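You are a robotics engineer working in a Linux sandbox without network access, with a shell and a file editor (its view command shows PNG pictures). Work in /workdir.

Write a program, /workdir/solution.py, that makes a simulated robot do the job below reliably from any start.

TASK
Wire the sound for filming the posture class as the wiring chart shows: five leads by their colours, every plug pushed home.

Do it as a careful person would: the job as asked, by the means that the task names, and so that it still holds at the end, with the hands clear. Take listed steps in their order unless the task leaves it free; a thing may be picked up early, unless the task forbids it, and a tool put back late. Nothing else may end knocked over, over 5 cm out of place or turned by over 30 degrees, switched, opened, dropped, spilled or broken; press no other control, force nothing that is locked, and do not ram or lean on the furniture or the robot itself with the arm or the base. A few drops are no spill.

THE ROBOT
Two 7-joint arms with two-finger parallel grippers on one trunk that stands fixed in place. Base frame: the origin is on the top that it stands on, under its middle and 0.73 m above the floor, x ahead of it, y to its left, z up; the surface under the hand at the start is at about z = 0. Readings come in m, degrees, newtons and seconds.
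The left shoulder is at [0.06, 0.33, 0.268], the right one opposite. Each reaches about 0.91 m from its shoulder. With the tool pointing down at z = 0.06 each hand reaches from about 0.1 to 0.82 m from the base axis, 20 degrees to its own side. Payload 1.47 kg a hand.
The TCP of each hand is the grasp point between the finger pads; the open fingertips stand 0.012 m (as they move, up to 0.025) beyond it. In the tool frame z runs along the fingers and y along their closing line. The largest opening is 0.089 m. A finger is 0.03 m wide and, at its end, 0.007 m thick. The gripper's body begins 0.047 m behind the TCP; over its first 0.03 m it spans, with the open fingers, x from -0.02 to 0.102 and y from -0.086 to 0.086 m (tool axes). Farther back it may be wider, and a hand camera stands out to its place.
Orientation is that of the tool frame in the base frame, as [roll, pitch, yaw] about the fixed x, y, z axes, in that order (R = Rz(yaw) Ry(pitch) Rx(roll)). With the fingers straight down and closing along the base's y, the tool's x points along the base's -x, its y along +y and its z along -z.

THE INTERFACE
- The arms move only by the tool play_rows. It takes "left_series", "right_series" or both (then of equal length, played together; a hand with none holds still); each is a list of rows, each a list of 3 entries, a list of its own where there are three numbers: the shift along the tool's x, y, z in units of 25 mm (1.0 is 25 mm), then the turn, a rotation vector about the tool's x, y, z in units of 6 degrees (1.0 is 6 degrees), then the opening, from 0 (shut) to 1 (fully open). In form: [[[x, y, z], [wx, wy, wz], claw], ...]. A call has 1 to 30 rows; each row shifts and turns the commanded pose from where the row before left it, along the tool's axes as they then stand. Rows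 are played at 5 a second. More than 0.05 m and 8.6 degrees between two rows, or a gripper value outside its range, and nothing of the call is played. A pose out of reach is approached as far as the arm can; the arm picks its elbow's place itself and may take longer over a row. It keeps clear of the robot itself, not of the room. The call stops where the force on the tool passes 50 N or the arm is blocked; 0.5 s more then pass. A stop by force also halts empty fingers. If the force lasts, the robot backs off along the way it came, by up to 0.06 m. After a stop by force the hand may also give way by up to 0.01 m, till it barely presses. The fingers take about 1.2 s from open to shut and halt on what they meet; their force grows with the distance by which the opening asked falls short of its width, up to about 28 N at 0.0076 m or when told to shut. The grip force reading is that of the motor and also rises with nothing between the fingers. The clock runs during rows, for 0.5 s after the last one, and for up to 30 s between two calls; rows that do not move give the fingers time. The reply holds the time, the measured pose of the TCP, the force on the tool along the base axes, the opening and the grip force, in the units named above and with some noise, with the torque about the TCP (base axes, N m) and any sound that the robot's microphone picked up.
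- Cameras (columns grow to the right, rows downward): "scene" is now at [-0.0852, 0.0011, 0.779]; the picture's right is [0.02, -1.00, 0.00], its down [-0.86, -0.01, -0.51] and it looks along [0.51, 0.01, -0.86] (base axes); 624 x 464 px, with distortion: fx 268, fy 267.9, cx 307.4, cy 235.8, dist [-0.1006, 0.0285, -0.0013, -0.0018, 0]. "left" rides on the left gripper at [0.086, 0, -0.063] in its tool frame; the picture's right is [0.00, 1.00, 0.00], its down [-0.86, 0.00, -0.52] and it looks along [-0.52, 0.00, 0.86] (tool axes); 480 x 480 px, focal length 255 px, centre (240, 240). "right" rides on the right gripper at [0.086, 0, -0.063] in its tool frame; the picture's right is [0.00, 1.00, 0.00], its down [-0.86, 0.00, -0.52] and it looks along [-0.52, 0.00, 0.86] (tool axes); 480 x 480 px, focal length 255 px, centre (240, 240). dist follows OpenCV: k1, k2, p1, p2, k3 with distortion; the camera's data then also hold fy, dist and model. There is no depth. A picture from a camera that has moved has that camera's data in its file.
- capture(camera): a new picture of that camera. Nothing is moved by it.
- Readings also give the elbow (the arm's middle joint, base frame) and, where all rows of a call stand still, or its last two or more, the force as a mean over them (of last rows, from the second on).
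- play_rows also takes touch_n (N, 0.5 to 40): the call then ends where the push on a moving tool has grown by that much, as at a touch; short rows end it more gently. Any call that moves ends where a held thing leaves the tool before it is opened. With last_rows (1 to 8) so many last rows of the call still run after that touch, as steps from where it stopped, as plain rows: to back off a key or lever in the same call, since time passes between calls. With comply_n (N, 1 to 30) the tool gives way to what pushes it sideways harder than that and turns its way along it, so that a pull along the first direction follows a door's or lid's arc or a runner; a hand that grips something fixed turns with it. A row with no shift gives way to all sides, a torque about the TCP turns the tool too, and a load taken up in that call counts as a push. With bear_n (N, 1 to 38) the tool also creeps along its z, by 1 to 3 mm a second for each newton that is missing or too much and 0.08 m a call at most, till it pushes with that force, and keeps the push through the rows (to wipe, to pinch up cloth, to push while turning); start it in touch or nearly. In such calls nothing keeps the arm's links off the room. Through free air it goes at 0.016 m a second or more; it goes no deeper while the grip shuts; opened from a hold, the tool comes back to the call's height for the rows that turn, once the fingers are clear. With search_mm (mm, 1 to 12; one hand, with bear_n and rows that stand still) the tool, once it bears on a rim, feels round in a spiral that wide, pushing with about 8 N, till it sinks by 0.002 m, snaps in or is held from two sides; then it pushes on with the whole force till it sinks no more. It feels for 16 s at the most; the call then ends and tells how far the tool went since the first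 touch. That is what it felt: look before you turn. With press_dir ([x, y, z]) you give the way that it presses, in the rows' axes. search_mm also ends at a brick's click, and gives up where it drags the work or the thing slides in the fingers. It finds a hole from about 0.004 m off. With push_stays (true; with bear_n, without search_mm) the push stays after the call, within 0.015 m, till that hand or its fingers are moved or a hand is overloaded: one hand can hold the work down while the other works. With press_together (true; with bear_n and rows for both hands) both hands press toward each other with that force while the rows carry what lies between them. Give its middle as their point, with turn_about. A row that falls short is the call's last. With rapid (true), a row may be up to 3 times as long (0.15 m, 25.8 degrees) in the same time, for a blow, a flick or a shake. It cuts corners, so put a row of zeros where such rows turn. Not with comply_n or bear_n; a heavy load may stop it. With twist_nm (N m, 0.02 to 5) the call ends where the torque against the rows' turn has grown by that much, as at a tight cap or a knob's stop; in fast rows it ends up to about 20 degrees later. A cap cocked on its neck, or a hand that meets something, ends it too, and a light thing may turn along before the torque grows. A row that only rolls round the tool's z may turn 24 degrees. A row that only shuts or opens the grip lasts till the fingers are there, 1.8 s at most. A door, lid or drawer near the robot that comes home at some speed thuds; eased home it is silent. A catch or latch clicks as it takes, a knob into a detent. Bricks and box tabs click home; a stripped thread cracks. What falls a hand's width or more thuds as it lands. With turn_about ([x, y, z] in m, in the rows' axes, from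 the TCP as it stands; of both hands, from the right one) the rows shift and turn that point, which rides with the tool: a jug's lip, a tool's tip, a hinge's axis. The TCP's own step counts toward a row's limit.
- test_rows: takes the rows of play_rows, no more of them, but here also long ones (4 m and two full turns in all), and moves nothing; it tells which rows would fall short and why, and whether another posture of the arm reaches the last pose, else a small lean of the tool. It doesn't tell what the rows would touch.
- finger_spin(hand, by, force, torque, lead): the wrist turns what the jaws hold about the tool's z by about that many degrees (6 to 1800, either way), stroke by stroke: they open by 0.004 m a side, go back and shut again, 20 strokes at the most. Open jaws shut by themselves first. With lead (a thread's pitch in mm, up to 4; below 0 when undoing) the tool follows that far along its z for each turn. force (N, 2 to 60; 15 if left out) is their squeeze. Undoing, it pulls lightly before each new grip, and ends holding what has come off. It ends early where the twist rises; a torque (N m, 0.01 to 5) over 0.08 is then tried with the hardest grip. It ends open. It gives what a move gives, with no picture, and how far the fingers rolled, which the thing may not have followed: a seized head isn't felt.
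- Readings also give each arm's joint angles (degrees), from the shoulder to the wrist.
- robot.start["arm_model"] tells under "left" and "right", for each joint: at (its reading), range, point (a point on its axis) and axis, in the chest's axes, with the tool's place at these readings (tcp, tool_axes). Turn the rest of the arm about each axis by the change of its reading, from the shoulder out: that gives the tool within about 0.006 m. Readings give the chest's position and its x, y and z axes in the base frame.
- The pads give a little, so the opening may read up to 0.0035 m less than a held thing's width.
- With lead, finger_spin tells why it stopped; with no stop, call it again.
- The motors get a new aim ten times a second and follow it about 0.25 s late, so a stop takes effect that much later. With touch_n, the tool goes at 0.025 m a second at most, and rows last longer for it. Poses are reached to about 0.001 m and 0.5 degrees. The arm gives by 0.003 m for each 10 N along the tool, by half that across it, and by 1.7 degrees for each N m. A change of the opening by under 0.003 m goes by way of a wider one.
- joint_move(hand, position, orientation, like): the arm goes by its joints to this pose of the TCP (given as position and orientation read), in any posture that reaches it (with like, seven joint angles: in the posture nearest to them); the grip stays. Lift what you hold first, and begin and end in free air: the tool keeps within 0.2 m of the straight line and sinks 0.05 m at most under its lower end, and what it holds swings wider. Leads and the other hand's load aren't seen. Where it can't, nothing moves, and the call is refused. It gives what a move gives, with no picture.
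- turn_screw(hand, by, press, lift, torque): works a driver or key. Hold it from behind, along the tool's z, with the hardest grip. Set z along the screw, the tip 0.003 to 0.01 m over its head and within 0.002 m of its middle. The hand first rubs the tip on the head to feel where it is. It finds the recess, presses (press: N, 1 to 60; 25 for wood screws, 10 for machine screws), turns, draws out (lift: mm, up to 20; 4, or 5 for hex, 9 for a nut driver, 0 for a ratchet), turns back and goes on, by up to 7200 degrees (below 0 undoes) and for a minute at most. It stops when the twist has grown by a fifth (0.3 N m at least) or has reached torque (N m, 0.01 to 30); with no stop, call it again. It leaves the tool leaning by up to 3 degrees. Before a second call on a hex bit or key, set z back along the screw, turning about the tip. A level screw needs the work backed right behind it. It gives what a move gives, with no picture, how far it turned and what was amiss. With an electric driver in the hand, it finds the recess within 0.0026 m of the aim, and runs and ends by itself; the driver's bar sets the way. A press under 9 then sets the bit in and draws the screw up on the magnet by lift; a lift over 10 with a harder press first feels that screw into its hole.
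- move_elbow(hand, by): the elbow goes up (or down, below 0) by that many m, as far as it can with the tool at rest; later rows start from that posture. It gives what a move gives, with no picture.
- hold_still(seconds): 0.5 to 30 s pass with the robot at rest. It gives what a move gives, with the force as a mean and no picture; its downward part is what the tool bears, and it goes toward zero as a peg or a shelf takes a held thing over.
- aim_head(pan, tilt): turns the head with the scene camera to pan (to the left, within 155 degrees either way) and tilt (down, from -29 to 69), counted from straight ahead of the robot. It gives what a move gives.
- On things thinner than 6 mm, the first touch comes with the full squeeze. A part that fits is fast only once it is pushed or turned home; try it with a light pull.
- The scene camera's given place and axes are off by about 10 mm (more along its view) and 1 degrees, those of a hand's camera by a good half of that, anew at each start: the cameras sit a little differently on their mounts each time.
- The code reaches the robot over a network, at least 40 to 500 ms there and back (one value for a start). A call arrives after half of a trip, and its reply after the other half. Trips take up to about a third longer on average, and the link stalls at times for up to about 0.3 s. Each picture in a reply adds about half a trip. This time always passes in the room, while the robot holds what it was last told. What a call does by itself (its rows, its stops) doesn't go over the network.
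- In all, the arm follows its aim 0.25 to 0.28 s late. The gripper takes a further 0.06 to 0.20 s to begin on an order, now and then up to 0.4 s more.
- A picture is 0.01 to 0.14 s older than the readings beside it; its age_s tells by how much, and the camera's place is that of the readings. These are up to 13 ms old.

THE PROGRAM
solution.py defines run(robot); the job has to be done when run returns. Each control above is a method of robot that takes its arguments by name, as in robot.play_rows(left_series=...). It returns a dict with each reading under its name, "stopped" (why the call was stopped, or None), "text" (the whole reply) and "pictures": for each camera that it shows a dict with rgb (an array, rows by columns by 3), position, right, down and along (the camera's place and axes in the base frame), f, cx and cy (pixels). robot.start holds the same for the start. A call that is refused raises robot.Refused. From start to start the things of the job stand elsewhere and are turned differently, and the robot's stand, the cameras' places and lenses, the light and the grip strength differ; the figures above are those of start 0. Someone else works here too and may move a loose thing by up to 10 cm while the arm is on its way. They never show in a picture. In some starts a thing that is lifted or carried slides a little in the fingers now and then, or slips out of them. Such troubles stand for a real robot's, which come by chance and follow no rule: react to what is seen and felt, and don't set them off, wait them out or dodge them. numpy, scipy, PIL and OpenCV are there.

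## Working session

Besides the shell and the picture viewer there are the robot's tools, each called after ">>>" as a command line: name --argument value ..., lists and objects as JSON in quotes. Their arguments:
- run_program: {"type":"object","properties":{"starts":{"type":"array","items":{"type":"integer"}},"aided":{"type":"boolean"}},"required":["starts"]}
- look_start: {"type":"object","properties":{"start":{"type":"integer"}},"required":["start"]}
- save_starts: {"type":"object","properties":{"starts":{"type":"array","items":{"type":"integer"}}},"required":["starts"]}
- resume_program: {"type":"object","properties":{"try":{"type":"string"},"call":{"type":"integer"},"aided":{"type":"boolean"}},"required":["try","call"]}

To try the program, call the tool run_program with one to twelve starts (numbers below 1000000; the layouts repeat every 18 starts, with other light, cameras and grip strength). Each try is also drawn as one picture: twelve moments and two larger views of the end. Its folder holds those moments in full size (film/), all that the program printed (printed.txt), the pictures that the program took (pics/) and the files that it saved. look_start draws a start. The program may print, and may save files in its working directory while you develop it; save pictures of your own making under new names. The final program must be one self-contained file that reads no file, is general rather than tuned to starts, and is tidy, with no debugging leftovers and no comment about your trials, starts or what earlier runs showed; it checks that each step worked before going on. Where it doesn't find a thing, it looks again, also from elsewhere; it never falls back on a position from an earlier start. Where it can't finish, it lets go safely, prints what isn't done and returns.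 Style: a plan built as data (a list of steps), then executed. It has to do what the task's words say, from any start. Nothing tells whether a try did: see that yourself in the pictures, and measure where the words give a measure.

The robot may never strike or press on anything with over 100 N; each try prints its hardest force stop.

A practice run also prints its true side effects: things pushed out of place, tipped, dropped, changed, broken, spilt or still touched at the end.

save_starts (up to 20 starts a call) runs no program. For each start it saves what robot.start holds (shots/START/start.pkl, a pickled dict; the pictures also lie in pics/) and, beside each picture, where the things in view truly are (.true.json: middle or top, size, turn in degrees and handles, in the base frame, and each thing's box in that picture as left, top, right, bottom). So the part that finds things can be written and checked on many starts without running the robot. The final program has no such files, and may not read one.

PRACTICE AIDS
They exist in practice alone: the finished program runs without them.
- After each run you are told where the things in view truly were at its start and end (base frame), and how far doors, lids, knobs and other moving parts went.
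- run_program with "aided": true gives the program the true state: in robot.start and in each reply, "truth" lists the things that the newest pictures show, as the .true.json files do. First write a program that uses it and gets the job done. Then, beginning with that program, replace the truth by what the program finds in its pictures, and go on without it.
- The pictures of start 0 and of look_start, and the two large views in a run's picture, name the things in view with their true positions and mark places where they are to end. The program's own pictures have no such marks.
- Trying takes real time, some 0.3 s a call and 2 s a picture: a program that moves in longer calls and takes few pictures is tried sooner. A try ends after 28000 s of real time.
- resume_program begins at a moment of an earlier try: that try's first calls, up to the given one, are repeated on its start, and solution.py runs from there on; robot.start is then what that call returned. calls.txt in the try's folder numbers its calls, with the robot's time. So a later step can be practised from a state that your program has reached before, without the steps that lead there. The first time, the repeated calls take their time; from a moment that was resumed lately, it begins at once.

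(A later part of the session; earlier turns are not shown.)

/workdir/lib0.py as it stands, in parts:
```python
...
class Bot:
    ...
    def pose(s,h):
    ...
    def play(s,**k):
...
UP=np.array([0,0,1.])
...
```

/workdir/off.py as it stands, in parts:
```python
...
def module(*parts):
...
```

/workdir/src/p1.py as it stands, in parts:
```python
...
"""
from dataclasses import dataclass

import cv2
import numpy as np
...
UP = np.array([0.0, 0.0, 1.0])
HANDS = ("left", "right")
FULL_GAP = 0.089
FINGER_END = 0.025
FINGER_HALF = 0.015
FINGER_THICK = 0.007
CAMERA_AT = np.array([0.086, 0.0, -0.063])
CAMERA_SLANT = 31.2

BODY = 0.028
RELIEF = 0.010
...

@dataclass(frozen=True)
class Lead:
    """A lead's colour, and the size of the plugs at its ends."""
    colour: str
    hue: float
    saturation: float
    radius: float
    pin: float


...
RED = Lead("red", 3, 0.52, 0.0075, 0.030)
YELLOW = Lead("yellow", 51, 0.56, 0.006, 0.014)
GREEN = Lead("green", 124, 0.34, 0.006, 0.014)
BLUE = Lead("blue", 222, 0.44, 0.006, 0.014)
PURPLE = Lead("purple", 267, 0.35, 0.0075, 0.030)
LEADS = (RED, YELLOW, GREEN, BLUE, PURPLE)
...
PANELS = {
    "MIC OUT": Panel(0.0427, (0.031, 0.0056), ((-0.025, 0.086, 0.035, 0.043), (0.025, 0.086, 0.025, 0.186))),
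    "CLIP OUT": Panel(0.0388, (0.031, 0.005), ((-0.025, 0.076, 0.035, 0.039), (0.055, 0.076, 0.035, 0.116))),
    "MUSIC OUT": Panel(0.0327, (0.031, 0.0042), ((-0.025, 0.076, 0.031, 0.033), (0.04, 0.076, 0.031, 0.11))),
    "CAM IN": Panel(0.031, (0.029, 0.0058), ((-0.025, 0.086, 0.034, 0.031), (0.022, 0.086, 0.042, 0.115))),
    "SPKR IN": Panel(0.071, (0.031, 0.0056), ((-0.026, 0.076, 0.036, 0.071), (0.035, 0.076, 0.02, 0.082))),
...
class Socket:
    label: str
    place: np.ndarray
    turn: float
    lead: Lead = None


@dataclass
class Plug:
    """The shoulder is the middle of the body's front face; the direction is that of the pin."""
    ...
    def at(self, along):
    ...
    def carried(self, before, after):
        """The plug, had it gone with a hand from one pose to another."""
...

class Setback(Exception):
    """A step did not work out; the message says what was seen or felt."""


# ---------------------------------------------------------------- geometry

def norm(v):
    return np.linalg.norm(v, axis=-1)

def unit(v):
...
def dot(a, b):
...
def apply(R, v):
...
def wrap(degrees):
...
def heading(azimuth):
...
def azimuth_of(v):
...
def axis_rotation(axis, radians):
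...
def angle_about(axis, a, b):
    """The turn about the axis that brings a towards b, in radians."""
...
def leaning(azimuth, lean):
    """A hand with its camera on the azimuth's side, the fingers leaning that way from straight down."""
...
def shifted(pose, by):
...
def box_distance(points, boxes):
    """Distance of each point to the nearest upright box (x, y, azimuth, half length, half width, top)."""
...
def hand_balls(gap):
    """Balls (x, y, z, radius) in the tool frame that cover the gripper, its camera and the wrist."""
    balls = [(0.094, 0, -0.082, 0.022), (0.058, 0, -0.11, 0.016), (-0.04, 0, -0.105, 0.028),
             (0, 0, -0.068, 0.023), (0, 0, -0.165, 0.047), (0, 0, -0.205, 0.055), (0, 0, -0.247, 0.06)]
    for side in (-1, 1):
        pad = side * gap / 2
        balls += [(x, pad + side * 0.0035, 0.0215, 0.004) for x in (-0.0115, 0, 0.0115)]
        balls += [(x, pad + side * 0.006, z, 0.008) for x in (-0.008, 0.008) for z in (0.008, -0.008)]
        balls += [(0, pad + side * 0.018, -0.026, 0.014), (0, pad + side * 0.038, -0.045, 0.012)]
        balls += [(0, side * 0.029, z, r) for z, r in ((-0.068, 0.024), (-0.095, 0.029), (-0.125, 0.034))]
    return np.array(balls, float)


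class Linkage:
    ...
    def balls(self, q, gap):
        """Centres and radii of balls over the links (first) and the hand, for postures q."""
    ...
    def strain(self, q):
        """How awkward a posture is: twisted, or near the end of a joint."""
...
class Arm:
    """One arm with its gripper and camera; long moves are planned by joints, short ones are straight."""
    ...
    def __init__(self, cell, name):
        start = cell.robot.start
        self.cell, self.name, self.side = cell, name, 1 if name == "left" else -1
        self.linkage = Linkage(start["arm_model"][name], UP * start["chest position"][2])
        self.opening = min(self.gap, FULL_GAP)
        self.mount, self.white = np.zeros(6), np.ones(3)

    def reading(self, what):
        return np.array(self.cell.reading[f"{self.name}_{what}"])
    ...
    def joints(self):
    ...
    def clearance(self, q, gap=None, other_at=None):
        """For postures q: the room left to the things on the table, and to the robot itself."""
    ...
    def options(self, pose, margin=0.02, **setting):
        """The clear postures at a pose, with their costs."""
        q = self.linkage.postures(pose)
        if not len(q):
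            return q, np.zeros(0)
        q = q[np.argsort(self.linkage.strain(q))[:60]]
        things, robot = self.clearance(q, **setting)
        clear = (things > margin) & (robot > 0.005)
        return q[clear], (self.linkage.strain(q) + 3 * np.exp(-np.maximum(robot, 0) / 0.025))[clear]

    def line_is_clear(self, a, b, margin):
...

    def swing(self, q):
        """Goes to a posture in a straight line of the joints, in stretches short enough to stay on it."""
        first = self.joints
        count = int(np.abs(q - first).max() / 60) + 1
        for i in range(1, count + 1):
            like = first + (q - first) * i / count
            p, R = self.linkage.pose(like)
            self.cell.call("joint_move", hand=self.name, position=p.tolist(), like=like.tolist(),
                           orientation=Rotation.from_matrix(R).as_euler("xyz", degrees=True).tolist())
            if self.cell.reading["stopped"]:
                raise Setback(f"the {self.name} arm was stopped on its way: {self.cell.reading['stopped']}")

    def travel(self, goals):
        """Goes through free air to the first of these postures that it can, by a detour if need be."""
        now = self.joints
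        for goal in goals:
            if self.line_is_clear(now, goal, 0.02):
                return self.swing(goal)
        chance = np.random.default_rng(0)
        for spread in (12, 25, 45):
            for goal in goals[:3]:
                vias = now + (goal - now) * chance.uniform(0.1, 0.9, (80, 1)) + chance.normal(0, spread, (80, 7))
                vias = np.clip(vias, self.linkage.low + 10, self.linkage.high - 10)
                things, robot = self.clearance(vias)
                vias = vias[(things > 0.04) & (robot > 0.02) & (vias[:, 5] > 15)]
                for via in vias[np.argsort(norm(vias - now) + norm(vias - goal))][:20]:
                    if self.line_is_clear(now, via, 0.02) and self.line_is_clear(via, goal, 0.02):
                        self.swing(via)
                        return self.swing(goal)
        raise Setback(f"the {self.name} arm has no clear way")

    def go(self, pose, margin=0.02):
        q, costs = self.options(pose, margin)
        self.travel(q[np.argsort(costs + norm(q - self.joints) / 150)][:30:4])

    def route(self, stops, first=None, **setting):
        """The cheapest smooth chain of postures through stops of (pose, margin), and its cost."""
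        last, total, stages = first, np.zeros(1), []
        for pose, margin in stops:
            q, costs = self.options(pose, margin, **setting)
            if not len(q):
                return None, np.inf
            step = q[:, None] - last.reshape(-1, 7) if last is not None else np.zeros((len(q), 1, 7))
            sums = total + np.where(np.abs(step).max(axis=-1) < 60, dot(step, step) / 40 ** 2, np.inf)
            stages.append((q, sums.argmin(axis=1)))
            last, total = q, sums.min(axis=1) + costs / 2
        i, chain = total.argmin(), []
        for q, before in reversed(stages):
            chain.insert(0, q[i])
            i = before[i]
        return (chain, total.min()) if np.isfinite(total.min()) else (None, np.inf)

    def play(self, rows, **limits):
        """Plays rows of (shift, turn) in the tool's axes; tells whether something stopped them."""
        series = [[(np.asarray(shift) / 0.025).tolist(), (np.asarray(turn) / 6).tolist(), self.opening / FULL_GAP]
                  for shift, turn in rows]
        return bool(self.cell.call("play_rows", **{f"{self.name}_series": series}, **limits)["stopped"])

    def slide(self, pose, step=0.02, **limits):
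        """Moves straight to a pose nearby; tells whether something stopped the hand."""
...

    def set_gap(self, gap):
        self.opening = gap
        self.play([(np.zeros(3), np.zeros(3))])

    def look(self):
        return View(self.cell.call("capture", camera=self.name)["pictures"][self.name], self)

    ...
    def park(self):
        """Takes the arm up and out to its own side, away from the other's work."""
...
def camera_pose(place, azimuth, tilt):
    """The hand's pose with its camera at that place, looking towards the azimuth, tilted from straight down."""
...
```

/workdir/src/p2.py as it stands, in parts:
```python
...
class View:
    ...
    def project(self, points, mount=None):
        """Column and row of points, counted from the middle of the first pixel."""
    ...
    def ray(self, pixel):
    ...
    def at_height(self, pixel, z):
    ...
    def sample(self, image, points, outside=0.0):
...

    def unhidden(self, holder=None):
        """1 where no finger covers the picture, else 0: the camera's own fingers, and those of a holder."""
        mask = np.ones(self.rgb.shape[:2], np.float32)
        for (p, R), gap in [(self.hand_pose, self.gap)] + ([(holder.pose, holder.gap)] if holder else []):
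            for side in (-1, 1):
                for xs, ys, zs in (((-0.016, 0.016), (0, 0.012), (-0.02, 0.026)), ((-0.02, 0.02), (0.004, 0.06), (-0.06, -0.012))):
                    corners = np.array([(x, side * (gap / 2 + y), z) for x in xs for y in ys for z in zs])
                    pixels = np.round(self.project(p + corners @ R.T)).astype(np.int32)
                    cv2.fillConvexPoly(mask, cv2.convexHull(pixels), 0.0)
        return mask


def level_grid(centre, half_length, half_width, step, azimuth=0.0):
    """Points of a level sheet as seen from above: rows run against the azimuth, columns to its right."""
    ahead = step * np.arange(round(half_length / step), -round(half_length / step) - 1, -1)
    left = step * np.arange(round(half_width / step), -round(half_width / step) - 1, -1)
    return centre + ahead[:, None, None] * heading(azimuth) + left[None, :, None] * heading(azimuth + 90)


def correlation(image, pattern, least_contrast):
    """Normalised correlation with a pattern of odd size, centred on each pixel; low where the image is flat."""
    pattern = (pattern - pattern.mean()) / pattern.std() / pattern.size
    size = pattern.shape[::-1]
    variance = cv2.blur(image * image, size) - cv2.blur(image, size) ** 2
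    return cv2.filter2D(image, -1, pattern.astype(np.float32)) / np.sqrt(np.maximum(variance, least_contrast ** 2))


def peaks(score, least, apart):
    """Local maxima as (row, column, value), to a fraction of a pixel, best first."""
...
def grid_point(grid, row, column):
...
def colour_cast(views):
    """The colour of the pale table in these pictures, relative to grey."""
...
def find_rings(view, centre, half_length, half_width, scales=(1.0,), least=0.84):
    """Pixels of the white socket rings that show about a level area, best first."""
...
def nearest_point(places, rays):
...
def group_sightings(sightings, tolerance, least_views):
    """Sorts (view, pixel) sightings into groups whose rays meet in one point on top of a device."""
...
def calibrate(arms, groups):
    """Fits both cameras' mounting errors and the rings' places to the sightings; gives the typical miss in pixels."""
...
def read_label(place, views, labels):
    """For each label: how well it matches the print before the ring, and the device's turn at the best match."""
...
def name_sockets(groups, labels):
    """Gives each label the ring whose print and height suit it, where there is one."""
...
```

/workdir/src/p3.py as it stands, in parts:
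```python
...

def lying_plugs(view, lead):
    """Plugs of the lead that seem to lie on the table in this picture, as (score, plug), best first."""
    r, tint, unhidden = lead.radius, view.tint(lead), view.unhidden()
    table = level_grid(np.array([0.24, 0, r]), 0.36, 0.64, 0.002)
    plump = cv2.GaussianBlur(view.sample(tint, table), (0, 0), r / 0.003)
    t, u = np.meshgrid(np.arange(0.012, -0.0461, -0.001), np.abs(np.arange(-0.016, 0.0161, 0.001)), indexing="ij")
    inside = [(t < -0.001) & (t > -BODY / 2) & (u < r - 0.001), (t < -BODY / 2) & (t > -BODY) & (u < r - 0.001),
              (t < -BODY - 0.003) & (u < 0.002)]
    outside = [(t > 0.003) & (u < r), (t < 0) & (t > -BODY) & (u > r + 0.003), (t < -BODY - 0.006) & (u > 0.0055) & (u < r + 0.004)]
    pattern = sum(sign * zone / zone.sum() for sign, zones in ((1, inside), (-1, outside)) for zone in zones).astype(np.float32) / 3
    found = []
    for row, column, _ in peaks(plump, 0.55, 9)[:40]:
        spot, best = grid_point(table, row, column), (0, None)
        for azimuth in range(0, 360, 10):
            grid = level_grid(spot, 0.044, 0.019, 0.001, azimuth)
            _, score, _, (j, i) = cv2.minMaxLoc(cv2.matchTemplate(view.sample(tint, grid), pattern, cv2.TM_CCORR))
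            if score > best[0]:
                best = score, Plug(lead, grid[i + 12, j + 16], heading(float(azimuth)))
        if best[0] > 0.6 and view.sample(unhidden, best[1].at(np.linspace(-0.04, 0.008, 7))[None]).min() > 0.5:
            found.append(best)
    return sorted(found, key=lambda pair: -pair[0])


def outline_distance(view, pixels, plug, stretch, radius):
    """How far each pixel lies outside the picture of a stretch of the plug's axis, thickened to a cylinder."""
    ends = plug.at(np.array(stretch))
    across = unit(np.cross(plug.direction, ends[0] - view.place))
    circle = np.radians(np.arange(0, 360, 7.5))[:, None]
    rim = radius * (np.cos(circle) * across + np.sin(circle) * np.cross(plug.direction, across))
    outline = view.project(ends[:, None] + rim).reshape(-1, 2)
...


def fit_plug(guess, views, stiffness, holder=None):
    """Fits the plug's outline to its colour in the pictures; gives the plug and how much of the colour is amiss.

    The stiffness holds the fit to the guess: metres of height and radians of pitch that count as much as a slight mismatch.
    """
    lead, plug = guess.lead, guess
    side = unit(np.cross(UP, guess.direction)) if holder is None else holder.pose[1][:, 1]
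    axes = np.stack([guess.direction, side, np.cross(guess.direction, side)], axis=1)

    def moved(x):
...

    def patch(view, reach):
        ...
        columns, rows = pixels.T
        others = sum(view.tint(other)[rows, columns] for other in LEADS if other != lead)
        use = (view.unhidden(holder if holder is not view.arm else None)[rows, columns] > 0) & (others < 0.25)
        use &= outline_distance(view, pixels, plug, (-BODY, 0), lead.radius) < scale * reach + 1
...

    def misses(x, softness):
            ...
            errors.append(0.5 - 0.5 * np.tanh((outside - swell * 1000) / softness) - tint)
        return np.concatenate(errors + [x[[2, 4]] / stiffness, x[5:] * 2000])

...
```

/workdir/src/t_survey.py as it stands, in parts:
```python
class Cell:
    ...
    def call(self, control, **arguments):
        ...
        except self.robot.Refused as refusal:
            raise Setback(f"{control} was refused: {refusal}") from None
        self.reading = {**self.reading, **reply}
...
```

View /workdir/v/a.png

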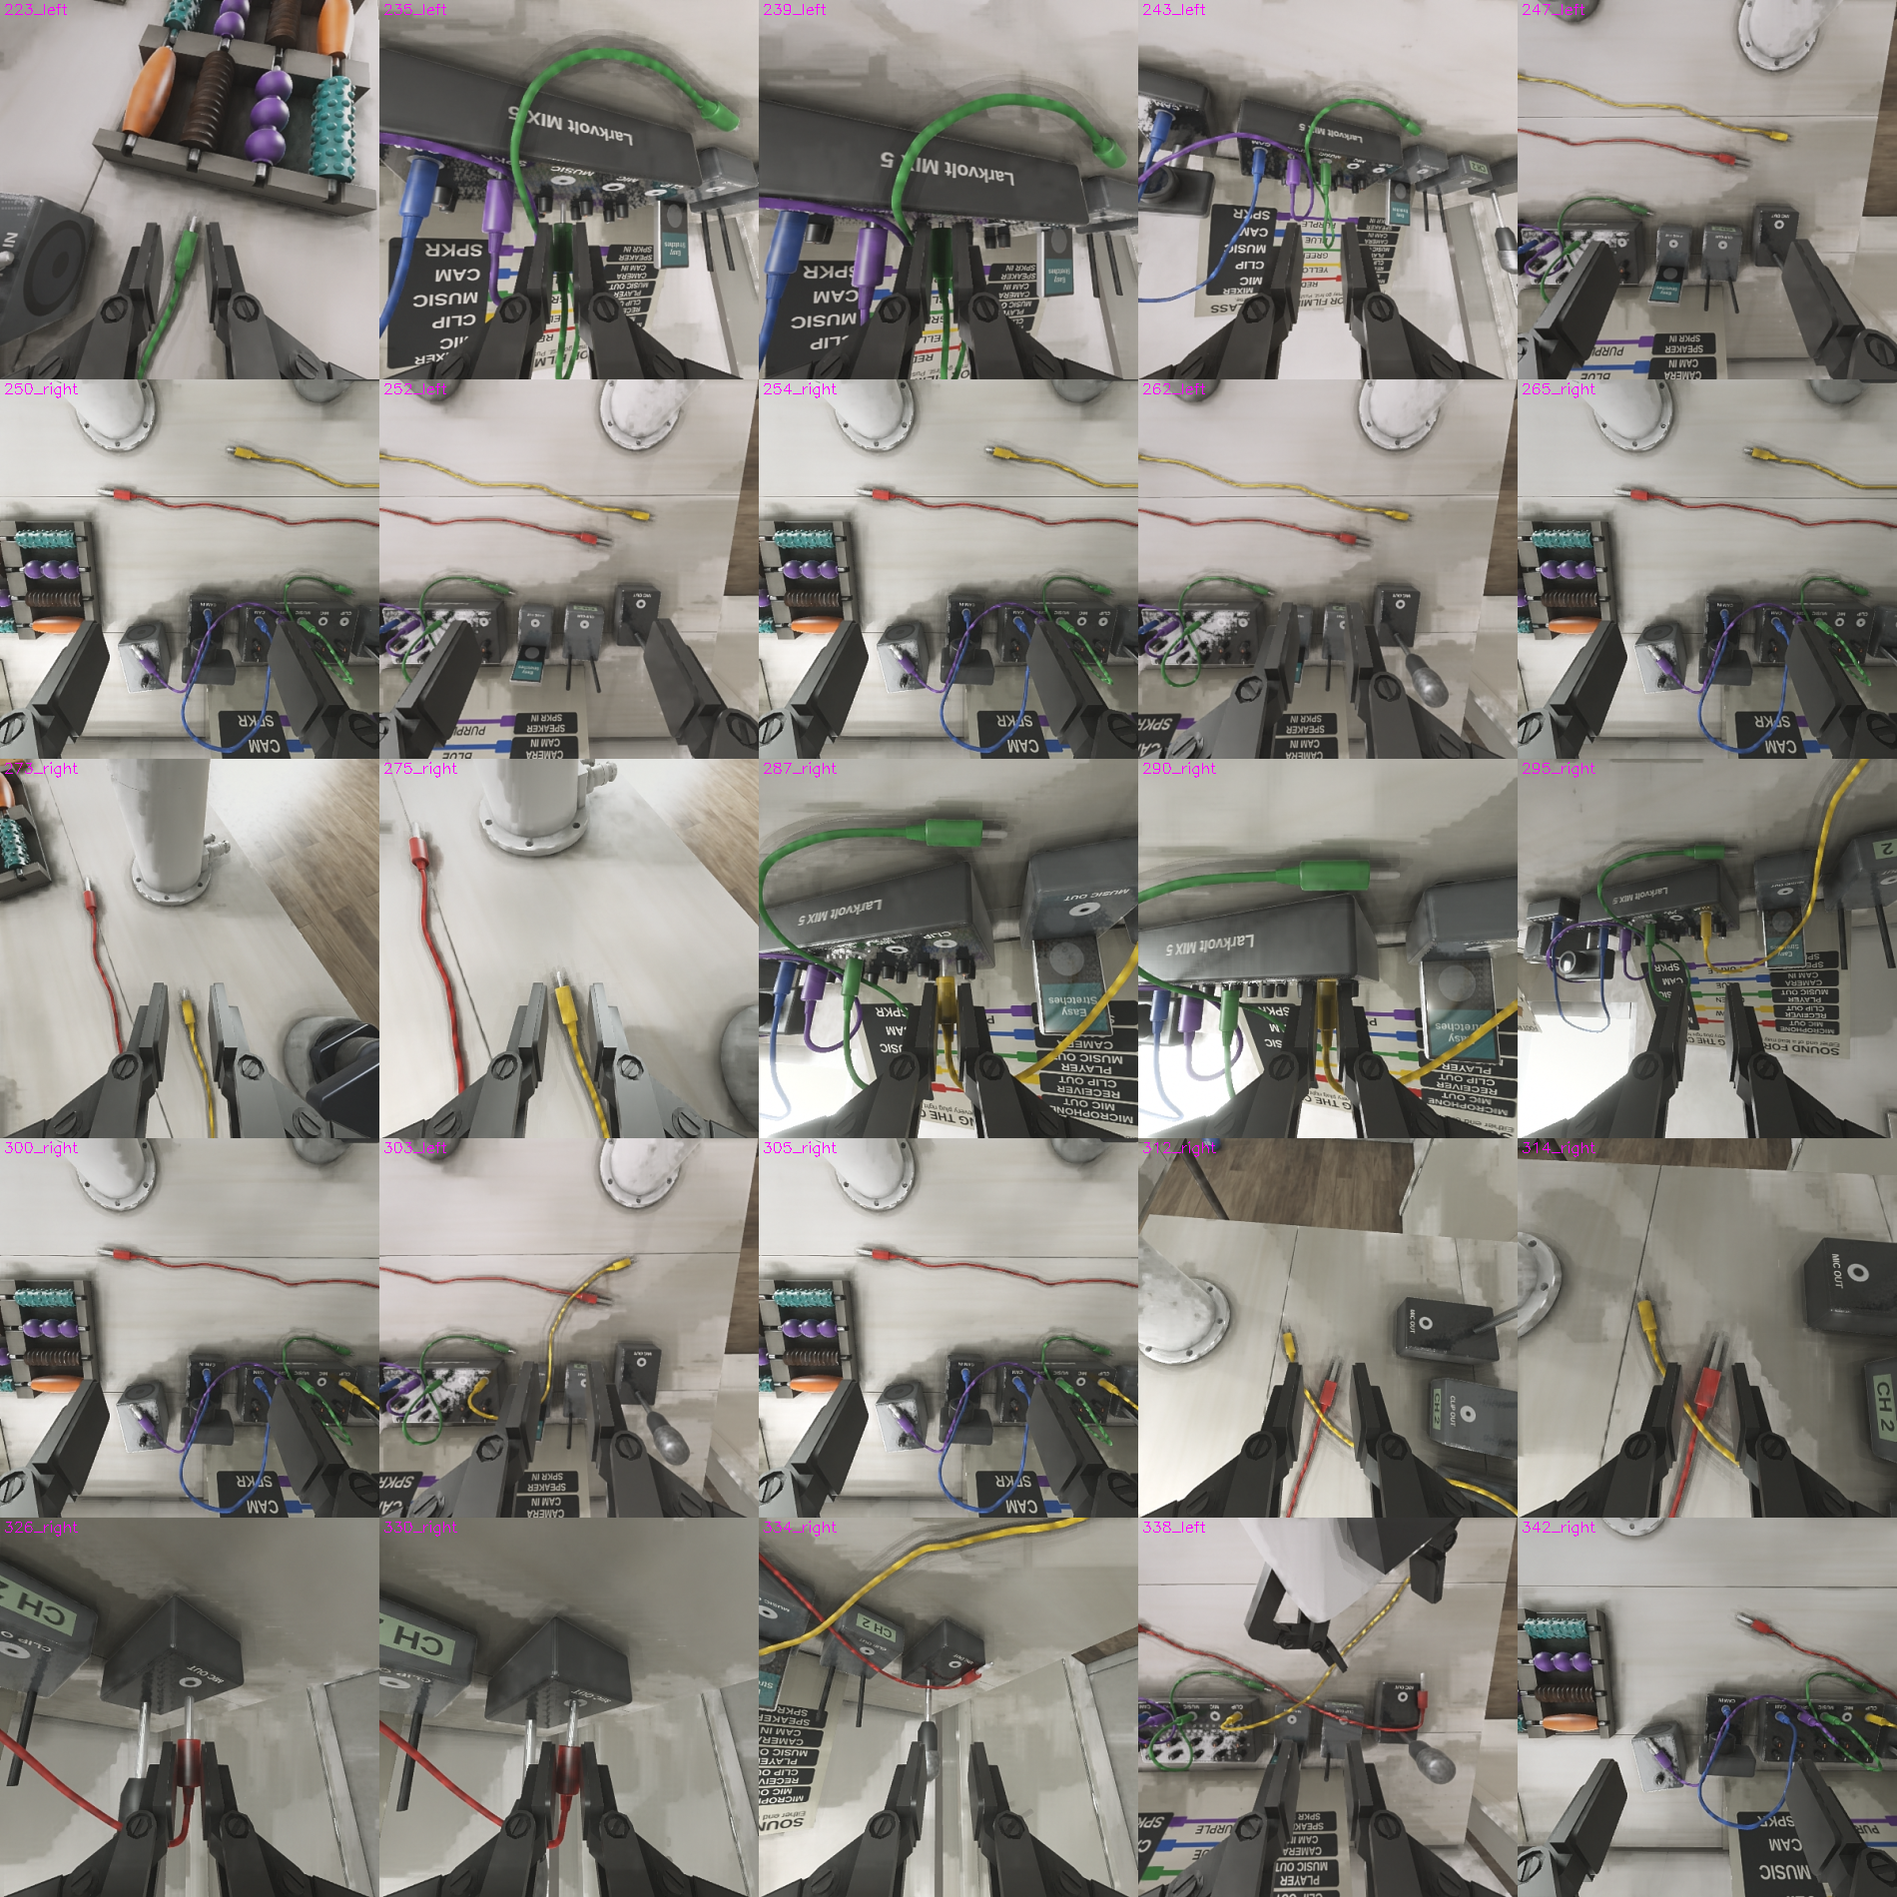

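```bash
cd /workdir
ls -l --time-style=full-iso solution.py runs/009*/printed.txt | cut -c35-; grep -n "" runs/009_start0/calls.txt | sed -n '138,156p' | cut -c1-150; grep -n "" runs/009_start0/calls.txt | sed -n '222,232p' | cut -c1-250
```

```text
6-12-22 15:01:32.679630497 +0000 runs/009_start0/printed.txt
6-12-22 15:00:10.231627483 +0000 runs/009_start5/printed.txt
6-12-22 14:48:47.512057521 +0000 solution.py
138:138 222.2 s capture
139:139 224.0 s play_rows
140:140 226.7 s joint_move
141:141 228.5 s joint_move
142:142 228.6 s capture
143:143 230.4 s joint_move
144:144 232.0 s joint_move
145:145 232.1 s capture
146:146 235.4 s joint_move
147:147 237.3 s joint_move
148:148 239.1 s play_rows
149:149 241.0 s joint_move
150:150 242.9 s joint_move
151:151 244.9 s joint_move
152:152 246.9 s joint_move
153:153 246.9 s capture
154:154 248.9 s play_rows
155:155 248.9 s capture
156:156 250.1 s play_rows
222:222 356.1 s joint_move
223:223 357.9 s play_rows
224:224 359.6 s joint_move
225:225 362.2 s joint_move
226:226 362.3 s capture
227:227 365.0 s joint_move
228:228 366.9 s joint_move
229:229 367.0 s capture
230:230 369.4 s joint_move
231:231 371.1 s joint_move
232:232 373.3 s joint_move
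```

```bash
cd /workdir && sed -n '112,138p' runs/009_start0/calls.txt | tr '\n' ';'; cat > solution.py <<'E'
import sys; sys.path.insert(0,'/workdir')
from lib0 import *
def run(robot):
    b=Bot(robot); h='right'; b.claw[h]=0
    p,R=b.pose(h); home=0.0801
    def show(r): print(round((r[h+'_position'][2]-home)*1000,1),r[h+'_position'][:2],r[h+'_orientation'],r[h+'_force'],'SNAP' if 'snap' in r['text'] else '',(r['stopped'] or '')[:60])
    show(robot.start)
    z=home+0.034
    def step(dz,**k):
        d=list(R.T@UP*dz/0.025); zero=[[0,0,0],[0,0,0],0]
        show(b.play(right_series=[[d,[0,0,0],0],zero,zero,zero],**k))
    step(z-p[2])
    for i in range(5): step(-0.004)
    for i in range(14): step(-0.0015)
    for i in range(8): step(0.0015)
    print([t for t in robot.capture(camera='right')['truth'] if 'purple plug' in t['name'] or 'mixer' in t['name']])
E
```

```text
112 174.6 s joint_move;113 176.2 s play_rows;114 177.8 s joint_move;115 179.4 s joint_move;116 181.0 s joint_move;117 182.6 s joint_move;118 182.7 s capture;119 184.4 s play_rows;120 184.6 s capture;121 185.7 s play_rows;122 186.9 s play_rows;123 188.3 s play_rows;124 190.3 s play_rows;125 192.1 s joint_move;126 193.3 s joint_move;127 194.5 s joint_move;128 195.6 s joint_move;129 196.6 s joint_move;130 197.4 s play_rows;131 197.5 s capture;132 200.3 s play_rows;133 217.6 s play_rows;134 217.7 s capture;135 219.3 s play_rows;136 220.5 s play_rows;137 222.1 s play_rows;138 222.2 s capture;
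```

>>> resume_program --try "009_start0" --call 131 --aided true

```text
start 0: the program ran to its end; ended at 236 s after 29 calls; force stops 0; side effects: sd purple lead a is still touched; picture: runs/010_start0/film.png
truly, at the start (base frame, m): red lead middle [0.231, -0.038, 0.003]; red plug middle [0.273, 0.26, 0.007], turned -11.0 degrees; red plug middle [0.193, -0.337, 0.007], turned 171.0 degrees; yellow lead middle [0.179, 0.111, 0.003]; yellow plug middle [0.231, 0.344, 0.006], turned 3.0 degrees; yellow plug middle [0.127, -0.122, 0.006], turned -5.0 degrees; green lead middle [0.365, -0.107, 0.003]; green plug middle [0.362, 0.118, 0.006], turned 4.0 degrees; green plug middle [0.366, -0.33, 0.006], turned 176.0 degrees; blue lead middle [0.278, -0.074, 0.003]; blue plug middle [0.307, 0.136, 0.009], turned 4.0 degrees; blue plug middle [0.284, -0.287, 0.006], turned -179.0 degrees; purple lead middle [0.309, 0.09, 0.003]; purple plug middle [0.301, 0.357, 0.008], turned 179.0 degrees; purple plug middle [0.317, -0.177, 0.008], turned 166.0 degrees; video camera middle [0.436, -0.179, 0.058], turned -93.0 degrees
truly, at the end (base frame, m): red lead middle [0.231, -0.038, 0.003]; red plug middle [0.273, 0.26, 0.007], turned -11.0 degrees; red plug middle [0.193, -0.337, 0.007], turned 171.0 degrees; yellow lead middle [0.179, 0.111, 0.003]; yellow plug middle [0.231, 0.344, 0.006], turned 3.0 degrees; yellow plug middle [0.127, -0.122, 0.006], turned -5.0 degrees; green lead middle [0.365, -0.107, 0.003]; green plug middle [0.362, 0.118, 0.006], turned 19.0 degrees; green plug middle [0.366, -0.33, 0.006], turned 174.0 degrees; blue lead middle [0.448, -0.159, 0.152]; blue plug middle [0.416, -0.086, 0.063], turned -28.0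 degrees; blue plug middle [0.405, -0.177, 0.042], turned 166.0 degrees; purple lead middle [0.397, 0.012, 0.065]; purple plug middle [0.416, -0.048, 0.055], turned -40.0 degrees; purple plug middle [0.35, -0.134, 0.008], turned -172.0 degrees; sound mixer middle [0.446, -0.01, 0.031], turned -90.0 degrees
41.9 [0.3995, -0.0351] [-179.9, 40.1, 140.2] [-0.7, 0.2, -0.2]  
34.6 [0.3996, -0.0346] [180.0, 40.1, 140.2] [-0.5, -0.5, -0.7]  
30.5 [0.3994, -0.0345] [-179.9, 40.1, 140.2] [0.0, -0.1, -0.1]  
26.3 [0.3997, -0.0347] [-179.8, 40.1, 140.2] [-0.7, -0.6, 0.1]  
21.6 [0.3995, -0.0347] [-179.9, 40.1, 140.2] [0.1, -0.6, -0.8]  
18.8 [0.3997, -0.0346] [-179.9, 40.2, 140.2] [-1.3, -0.6, 2.8]  
15.8 [0.3999, -0.0345] [179.8, 40.1, 139.8] [-2.4, -0.5, 3.4]  
14.1 [0.3999, -0.0343] [179.8, 40.1, 139.8] [-1.0, -1.4, 3.5]  
12.7 [0.3999, -0.0343] [179.7, 40.1, 139.7] [-1.2, -1.5, 4.2]  
12.5 [0.3998, -0.0342] [179.8, 40.3, 139.7] [-2.4, -1.6, 6.5]  
11.8 [0.3997, -0.0341] [179.8, 40.4, 139.7] [-1.6, -2.6, 8.0]  
11.0 [0.3998, -0.0339] [179.7, 40.5, 139.6] [-1.9, -2.3, 9.2]  
10.4 [0.3994, -0.0336] [179.7, 40.6, 139.5] [-3.7, -3.3, 11.7]  
10.2 [0.3994, -0.0336] [179.5, 40.6, 139.5] [-3.7, -3.3, 13.0]  
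7.1 [0.3996, -0.0334] [179.5, 40.5, 139.5] [-3.0, -2.3, 10.4]  
6.0 [0.3994, -0.0334] [179.5, 40.5, 139.5] [-3.6, -2.1, 11.1]  
4.7 [0.3994, -0.0335] [179.5, 40.5, 139.5] [-3.2, -2.7, 11.3]  
2.8 [0.3996, -0.0335] [179.5, 40.5, 139.5] [-3.3, -1.6, 10.8]  
1.5 [0.3994, -0.0333] [179.6, 40.6, 139.5] [-3.6, -2.9, 11.5]  
0.3 [0.3993, -0.0335] [179.5, 40.5, 139.5] [-3.6, -1.4, 10.6] SNAP 
-0.4 [0.3993, -0.0334] [179.5, 40.7, 139.3] [-4.9, -4.1, 16.1]  
-0.4 [0.3992, -0.0336] [179.4, 40.5, 139.4] [-3.6, -2.1, 11.7]  
-0.4 [0.3993, -0.0336] [179.6, 40.4, 139.5] [-2.8, -1.2, 8.5]  
-0.3 [0.3993, -0.0336] [179.7, 40.3, 139.5] [-2.0, -2.4, 5.3]  
-0.3 [0.3993, -0.0336] [179.7, 40.2, 139.6] [-1.4, -0.9, 3.0]  
-0.2 [0.3993, -0.0338] [179.8, 39.9, 139.8] [-0.6, 0.5, -3.2]  
0.1 [0.3992, -0.034] [179.8, 39.7, 139.8] [-0.8, 0.5, -7.3]  
1.8 [0.3998, -0.0342] [179.7, 39.7, 139.7] [1.2, 1.2, -7.9]  
2.7 [0.3996, -0.0343] [179.7, 39.7, 139.7] [1.1, 1.7, -9.7]  
[{'name': 'purple plug', 'centre': [0.416, -0.048, 0.055], 'size': [0.015, 0.015, 0.068], 'yaw': -40.0, 'tilt': 1, 'foot_top_z': [0.021, 0.089]}, {'name': 'purple plug', 'centre': [0.35, -0.134, 0.008], 'size': [0.015, 0.015, 0.068], 'yaw': -172.0, 'tilt': 90, 'foot_top_z': [-0.003, 0.018]}, {'name': 'sound mixer', 'centre': [0.446, -0.01, 0.031], 'size': [0.2, 0.11, 0.06], 'yaw': -90.0, 'tilt': 2, 'foot_top_z': [0.0, 0.063]}]
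```

```bash
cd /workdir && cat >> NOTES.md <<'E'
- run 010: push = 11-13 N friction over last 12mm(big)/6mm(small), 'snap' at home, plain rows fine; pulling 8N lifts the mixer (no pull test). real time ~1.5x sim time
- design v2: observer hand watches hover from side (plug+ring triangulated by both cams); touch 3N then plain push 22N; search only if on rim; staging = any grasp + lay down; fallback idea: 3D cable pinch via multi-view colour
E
python3 - <<'E'
s=open('src/p1.py').read()
s=s.replace('''        balls += [(0, pad + side * 0.018, -0.026, 0.014), (0, pad + side * 0.038, -0.045, 0.012)]
''','''        balls += [(x, pad + side * y, z, 0.009) for x in (-0.007, 0.007) for y, z in ((0.012, -0.022), (0.026, -0.037))]
        balls += [(0, pad + side * 0.029, -0.056, 0.014)]
''')
i=s.index("    def swing(self"); j=s.index("    def go(self")
s=s[:i]+'''    def swing(self, q):
        """Goes to a posture in a straight line of the joints, in stretches short enough to stay on it."""
        first = self.joints
        count = int(np.max(np.abs(q - first) / ([65] * 6 + [150]))) + 1
        for i in range(1, count + 1):
            like = first + (q - first) * i / count
            p, R = self.linkage.pose(like)
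            self.cell.call("joint_move", hand=self.name, position=p.tolist(), like=like.tolist(),
                           orientation=Rotation.from_matrix(R).as_euler("xyz", degrees=True).tolist())
            if self.cell.reading["stopped"]:
                raise Setback(f"the {self.name} arm was stopped on its way: {self.cell.reading['stopped']}")

    def ways(self, goals):
        """Clear ways from the present posture to any of the goals: first the direct ones, then detours."""
        for goal in goals:
            if self.line_is_clear(self.joints, goal, 0.02):
                yield [goal]
        chance = np.random.default_rng(0)
        for spread in (12, 25, 45):
            for goal in goals[:3]:
                now = self.joints
                vias = now + (goal - now) * chance.uniform(0.1, 0.9, (80, 1)) + chance.normal(0, spread, (80, 7))
                vias = np.clip(vias, self.linkage.low + 10, self.linkage.high - 10)
                things, robot = self.clearance(vias)
                vias = vias[(things > 0.04) & (robot > 0.02) & (vias[:, 5] > 15)]
                for via in vias[np.argsort(norm(vias - now) + norm(vias - goal))][:20]:
                    if self.line_is_clear(self.joints, via, 0.02) and self.line_is_clear(via, goal, 0.02):
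                        yield [via, goal]

    def travel(self, goals):
        """Goes through free air to one of these postures, the earlier ones preferred."""
        for way in islice(self.ways(goals), 6):
            try:
                for q in way:
                    self.swing(q)
                return
            except Refusal:
                continue
        raise Setback(f"the {self.name} arm has no clear way")

    def follow(self, chain):
        """Goes through postures that lie close together."""
        for q in chain:
            try:
                self.swing(q)
            except Refusal:
                if self.slide(self.linkage.pose(q)):
                    raise Setback(f"the {self.name} arm was stopped on its way") from None

'''+s[j:]
i=s.index("    def route(self"); j=s.index("    def play(self")
s=s[:i]+'''    def route(self, stops, first=None, **setting):
        """The cheapest smooth chain of postures through stops of (pose, margin), and its cost."""
        last, total, stages = first, np.zeros(1), []
        for pose, margin in stops:
            q, costs = self.options(pose, margin, **setting)
            if not len(q):
                return None, np.inf
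            step = np.zeros((len(q), 1, 7)) if last is None else q[:, None] - last.reshape(-1, 7)
            sums = total + np.where(np.abs(step).max(axis=-1) < 60, dot(step, step) / 80 ** 2, np.inf)
            stages.append((q, sums.argmin(axis=1)))
            last, total = q, sums.min(axis=1) + 2 * costs / len(stops)
        i, chain = total.argmin(), []
        for q, before in reversed(stages):
            chain.insert(0, q[i])
            i = before[i]
        return (chain, total.min()) if np.isfinite(total.min()) else (None, np.inf)

'''+s[j:]
s=s.replace('''felt."""

''','''felt."""


class Refusal(Setback):
    """The robot would not carry out a call."""

''',1)
s=s.replace("from dataclasses import dataclass\n","from dataclasses import dataclass\nfrom itertools import islice, product\n")
s=s.replace('''    def set_gap(self, gap):
        self.opening = gap
        self.play([(np.zeros(3), np.zeros(3))])
''','''    def set_gap(self, gap):
        if gap != self.opening:
            self.opening = gap
            self.play([STILL])
''')
s=s.replace('HANDS = (','STILL = (np.zeros(3), np.zeros(3))\nHANDS = (')
s=s.replace('''        q = q[np.argsort(self.linkage.strain(q))[:60]]
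''','''        q = q[np.argsort(self.linkage.strain(q))][:120][::1 + (len(q) > 60)]
''')
open('src/p1.py','w').write(s)

s=open('src/p2.py').read()
i=s.index("def level_grid("); j=s.index("def correlation(")
s=s[:i]+'''def sheet(centre, ahead, left, half_length, half_width, step):
    """Points of a flat sheet: the rows run against the first direction, the columns against the second."""
    rows, columns = (step * np.arange(round(half / step), -round(half / step) - 1, -1) for half in (half_length, half_width))
    return centre + rows[:, None, None] * ahead + columns[None, :, None] * left


def level_grid(centre, half_length, half_width, step, azimuth=0.0):
    return sheet(centre, heading(azimuth), heading(azimuth + 90), half_length, half_width, step)


'''+s[j:]
i=s.index("    def unhidden("); j=s.index("def sheet(")
s=s[:i]+'''    def unhidden(self, holder=None):
        """1 where no finger covers the picture, else 0: the camera's own fingers, and the near one of a holder."""
        fingers = [(self.hand_pose, self.gap, side) for side in (-1, 1)]
        if holder not in (None, self.arm):
            p, R = holder.pose
            fingers.append(((p, R), holder.gap, np.sign(dot(self.place - p, R[:, 1]))))
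        mask = np.ones(self.rgb.shape[:2], np.float32)
        for (p, R), gap, side in fingers:
            for xs, ys, zs in (((-0.016, 0.016), (0, 0.009), (-0.02, 0.026)), ((-0.018, 0.018), (0.002, 0.042), (-0.06, -0.018))):
                corners = np.array([(x, side * (gap / 2 + y), z) for x, y, z in product(xs, ys, zs)])
                pixels = np.round(self.project(p + corners @ R.T)).astype(np.int32)
                cv2.fillConvexPoly(mask, cv2.convexHull(pixels), 0.0)
        return mask


'''+s[j:]
open('src/p2.py','w').write(s)

s=open('src/p3.py').read()
i=s.index("def lying_plugs("); j=s.index("def outline_distance(")
s=s[:i]+'''def match_plug(view, tint, lead, spot, normal, directions):
    """The plug near the spot, square to the normal and in one of the directions, that best suits the colour."""
    r = lead.radius
    t, u = np.meshgrid(np.arange(0.012, -0.0461, -0.001), np.abs(np.arange(-0.016, 0.0161, 0.001)), indexing="ij")
    inside = [(t < -0.001) & (t > -BODY / 2) & (u < r - 0.001), (t < -BODY / 2) & (t > -BODY) & (u < r - 0.001),
              (t < -BODY - 0.003) & (u < 0.002)]
    outside = [(t > 0.003) & (u < r), (t < 0) & (t > -BODY) & (u > r + 0.003), (t < -BODY - 0.006) & (u > 0.0055) & (u < r + 0.004)]
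    pattern = sum(sign * zone / zone.sum() for sign, zones in ((1, inside), (-1, outside)) for zone in zones) / 3
    best = -np.inf, None
    for direction in directions:
        grid = sheet(spot, direction, np.cross(normal, direction), 0.046, 0.026, 0.001)
        _, score, _, (j, i) = cv2.minMaxLoc(cv2.matchTemplate(view.sample(tint, grid), pattern.astype(np.float32), cv2.TM_CCORR))
        if score > best[0]:
            best = score, Plug(lead, grid[i + 12, j + 16], direction)
    return best


def lying_plugs(view, lead):
    """Plugs of the lead that seem to lie on the table in this picture, as (score, plug)."""
    tint, unhidden = view.tint(lead), view.unhidden()
    table = level_grid(np.array([0.24, 0, lead.radius]), 0.36, 0.64, 0.002)
    steep = norm((table - view.place)[..., :2]) < 1.2 * view.place[2]
    plump = cv2.GaussianBlur(view.sample(tint, table), (0, 0), lead.radius / 0.003) * steep
    found = []
    for row, column, _ in peaks(plump, 0.55, 9)[:30]:
        score, plug = match_plug(view, tint, lead, grid_point(table, row, column), UP, heading(np.arange(0, 360, 10.0)))
        if score > 0.6 and view.sample(unhidden, plug.at(np.linspace(-0.04, 0.008, 7))[None]).min() > 0.5:
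            found.append((score, plug))
    return found


'''+s[j:]
s=s.replace('''def fit_plug(guess, views, stiffness, holder=None):
    """Fits the plug's outline to its colour in the pictures; gives the plug and how much of the colour is amiss.

    The stiffness holds the fit to the guess: metres of height and radians of pitch that count as much as a slight mismatch.
    """
''','''def fit_plug(guess, views, leeway, holder=None):
    """Fits the plug's outline to its colour in the pictures; gives the plug and how much of the colour is amiss.

    The leeway says how freely the fit may leave the guess: along, sideways, upwards, in yaw and in pitch.
    """
''')
s=s.replace("holder if holder is not view.arm else None","holder").replace("[x[[2, 4]] / stiffness, x[5:] * 2000]","[x[:5] / leeway, x[5:] * 2000]")
s=s.replace("side = unit(np.cross(UP, guess.direction)) if holder is None else holder.pose[1][:, 1]","side = np.cross(UP, guess.direction) if holder is None else holder.pose[1][:, 1]\n    side = unit(side - dot(side, guess.direction) * guess.direction)")
s+='''def held_plug(holder, guess, views):
    """The plug in the holder's fingers and its misfit, from the holder's own picture and one from the side."""
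    if len(views) < 2:
        return fit_plug(guess, views, np.array([0.01, 0.003, 0.0001, 0.002, 0.002]), holder)
    side, closing = views[1], holder.pose[1][:, 1]
    tint = np.where(side.unhidden(holder) > 0, side.tint(guess.lead), np.float32(0.5))
    directions = apply(axis_rotation(closing, np.radians(np.arange(-60, 61, 5.0))), guess.direction)
    _, found = match_plug(side, tint, guess.lead, guess.at(-0.016), closing, directions)
    fits = [fit_plug(start, views, np.array([0.01, 0.003, 0.01, 0.002, 0.5]), holder) for start in (guess, found)]
    return min(fits, key=lambda fit: fit[1])


def covered(views, points, plug=None, leads=LEADS):
    """For table points: how surely a cable lies there in every picture that shows them, the plug itself aside."""
    result = np.full(points.shape[:-1], np.inf)
    for view in views:
        colour = sum(view.sample(view.tint(lead), points) for lead in leads)
        if plug is not None:
            pixels = view.project(points).reshape(-1, 2)
            own = np.minimum(outline_distance(view, pixels, plug, (-BODY, 0), plug.lead.radius + 0.002),
                             outline_distance(view, pixels, plug, (-BODY - RELIEF, -BODY), 0.0055))
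            colour = colour - (own < 0.5).reshape(colour.shape) * view.sample(view.tint(plug.lead), points)
        result = np.where(view.sample(view.unhidden(), points) > 0.5, np.minimum(result, colour), result)
    return np.where(np.isfinite(result), np.clip(2.5 * result - 0.5, 0, 1), 0.0)


def overlaid(views, lead):
    """How much of the lead runs under other leads: their colours where its own has a short gap."""
    total = 0.0
    for view in views:
        own = (view.tint(lead) > 0.3).astype(np.uint8)
        gaps = cv2.morphologyEx(own, cv2.MORPH_CLOSE, cv2.getStructuringElement(cv2.MORPH_ELLIPSE, (13, 13))) - own
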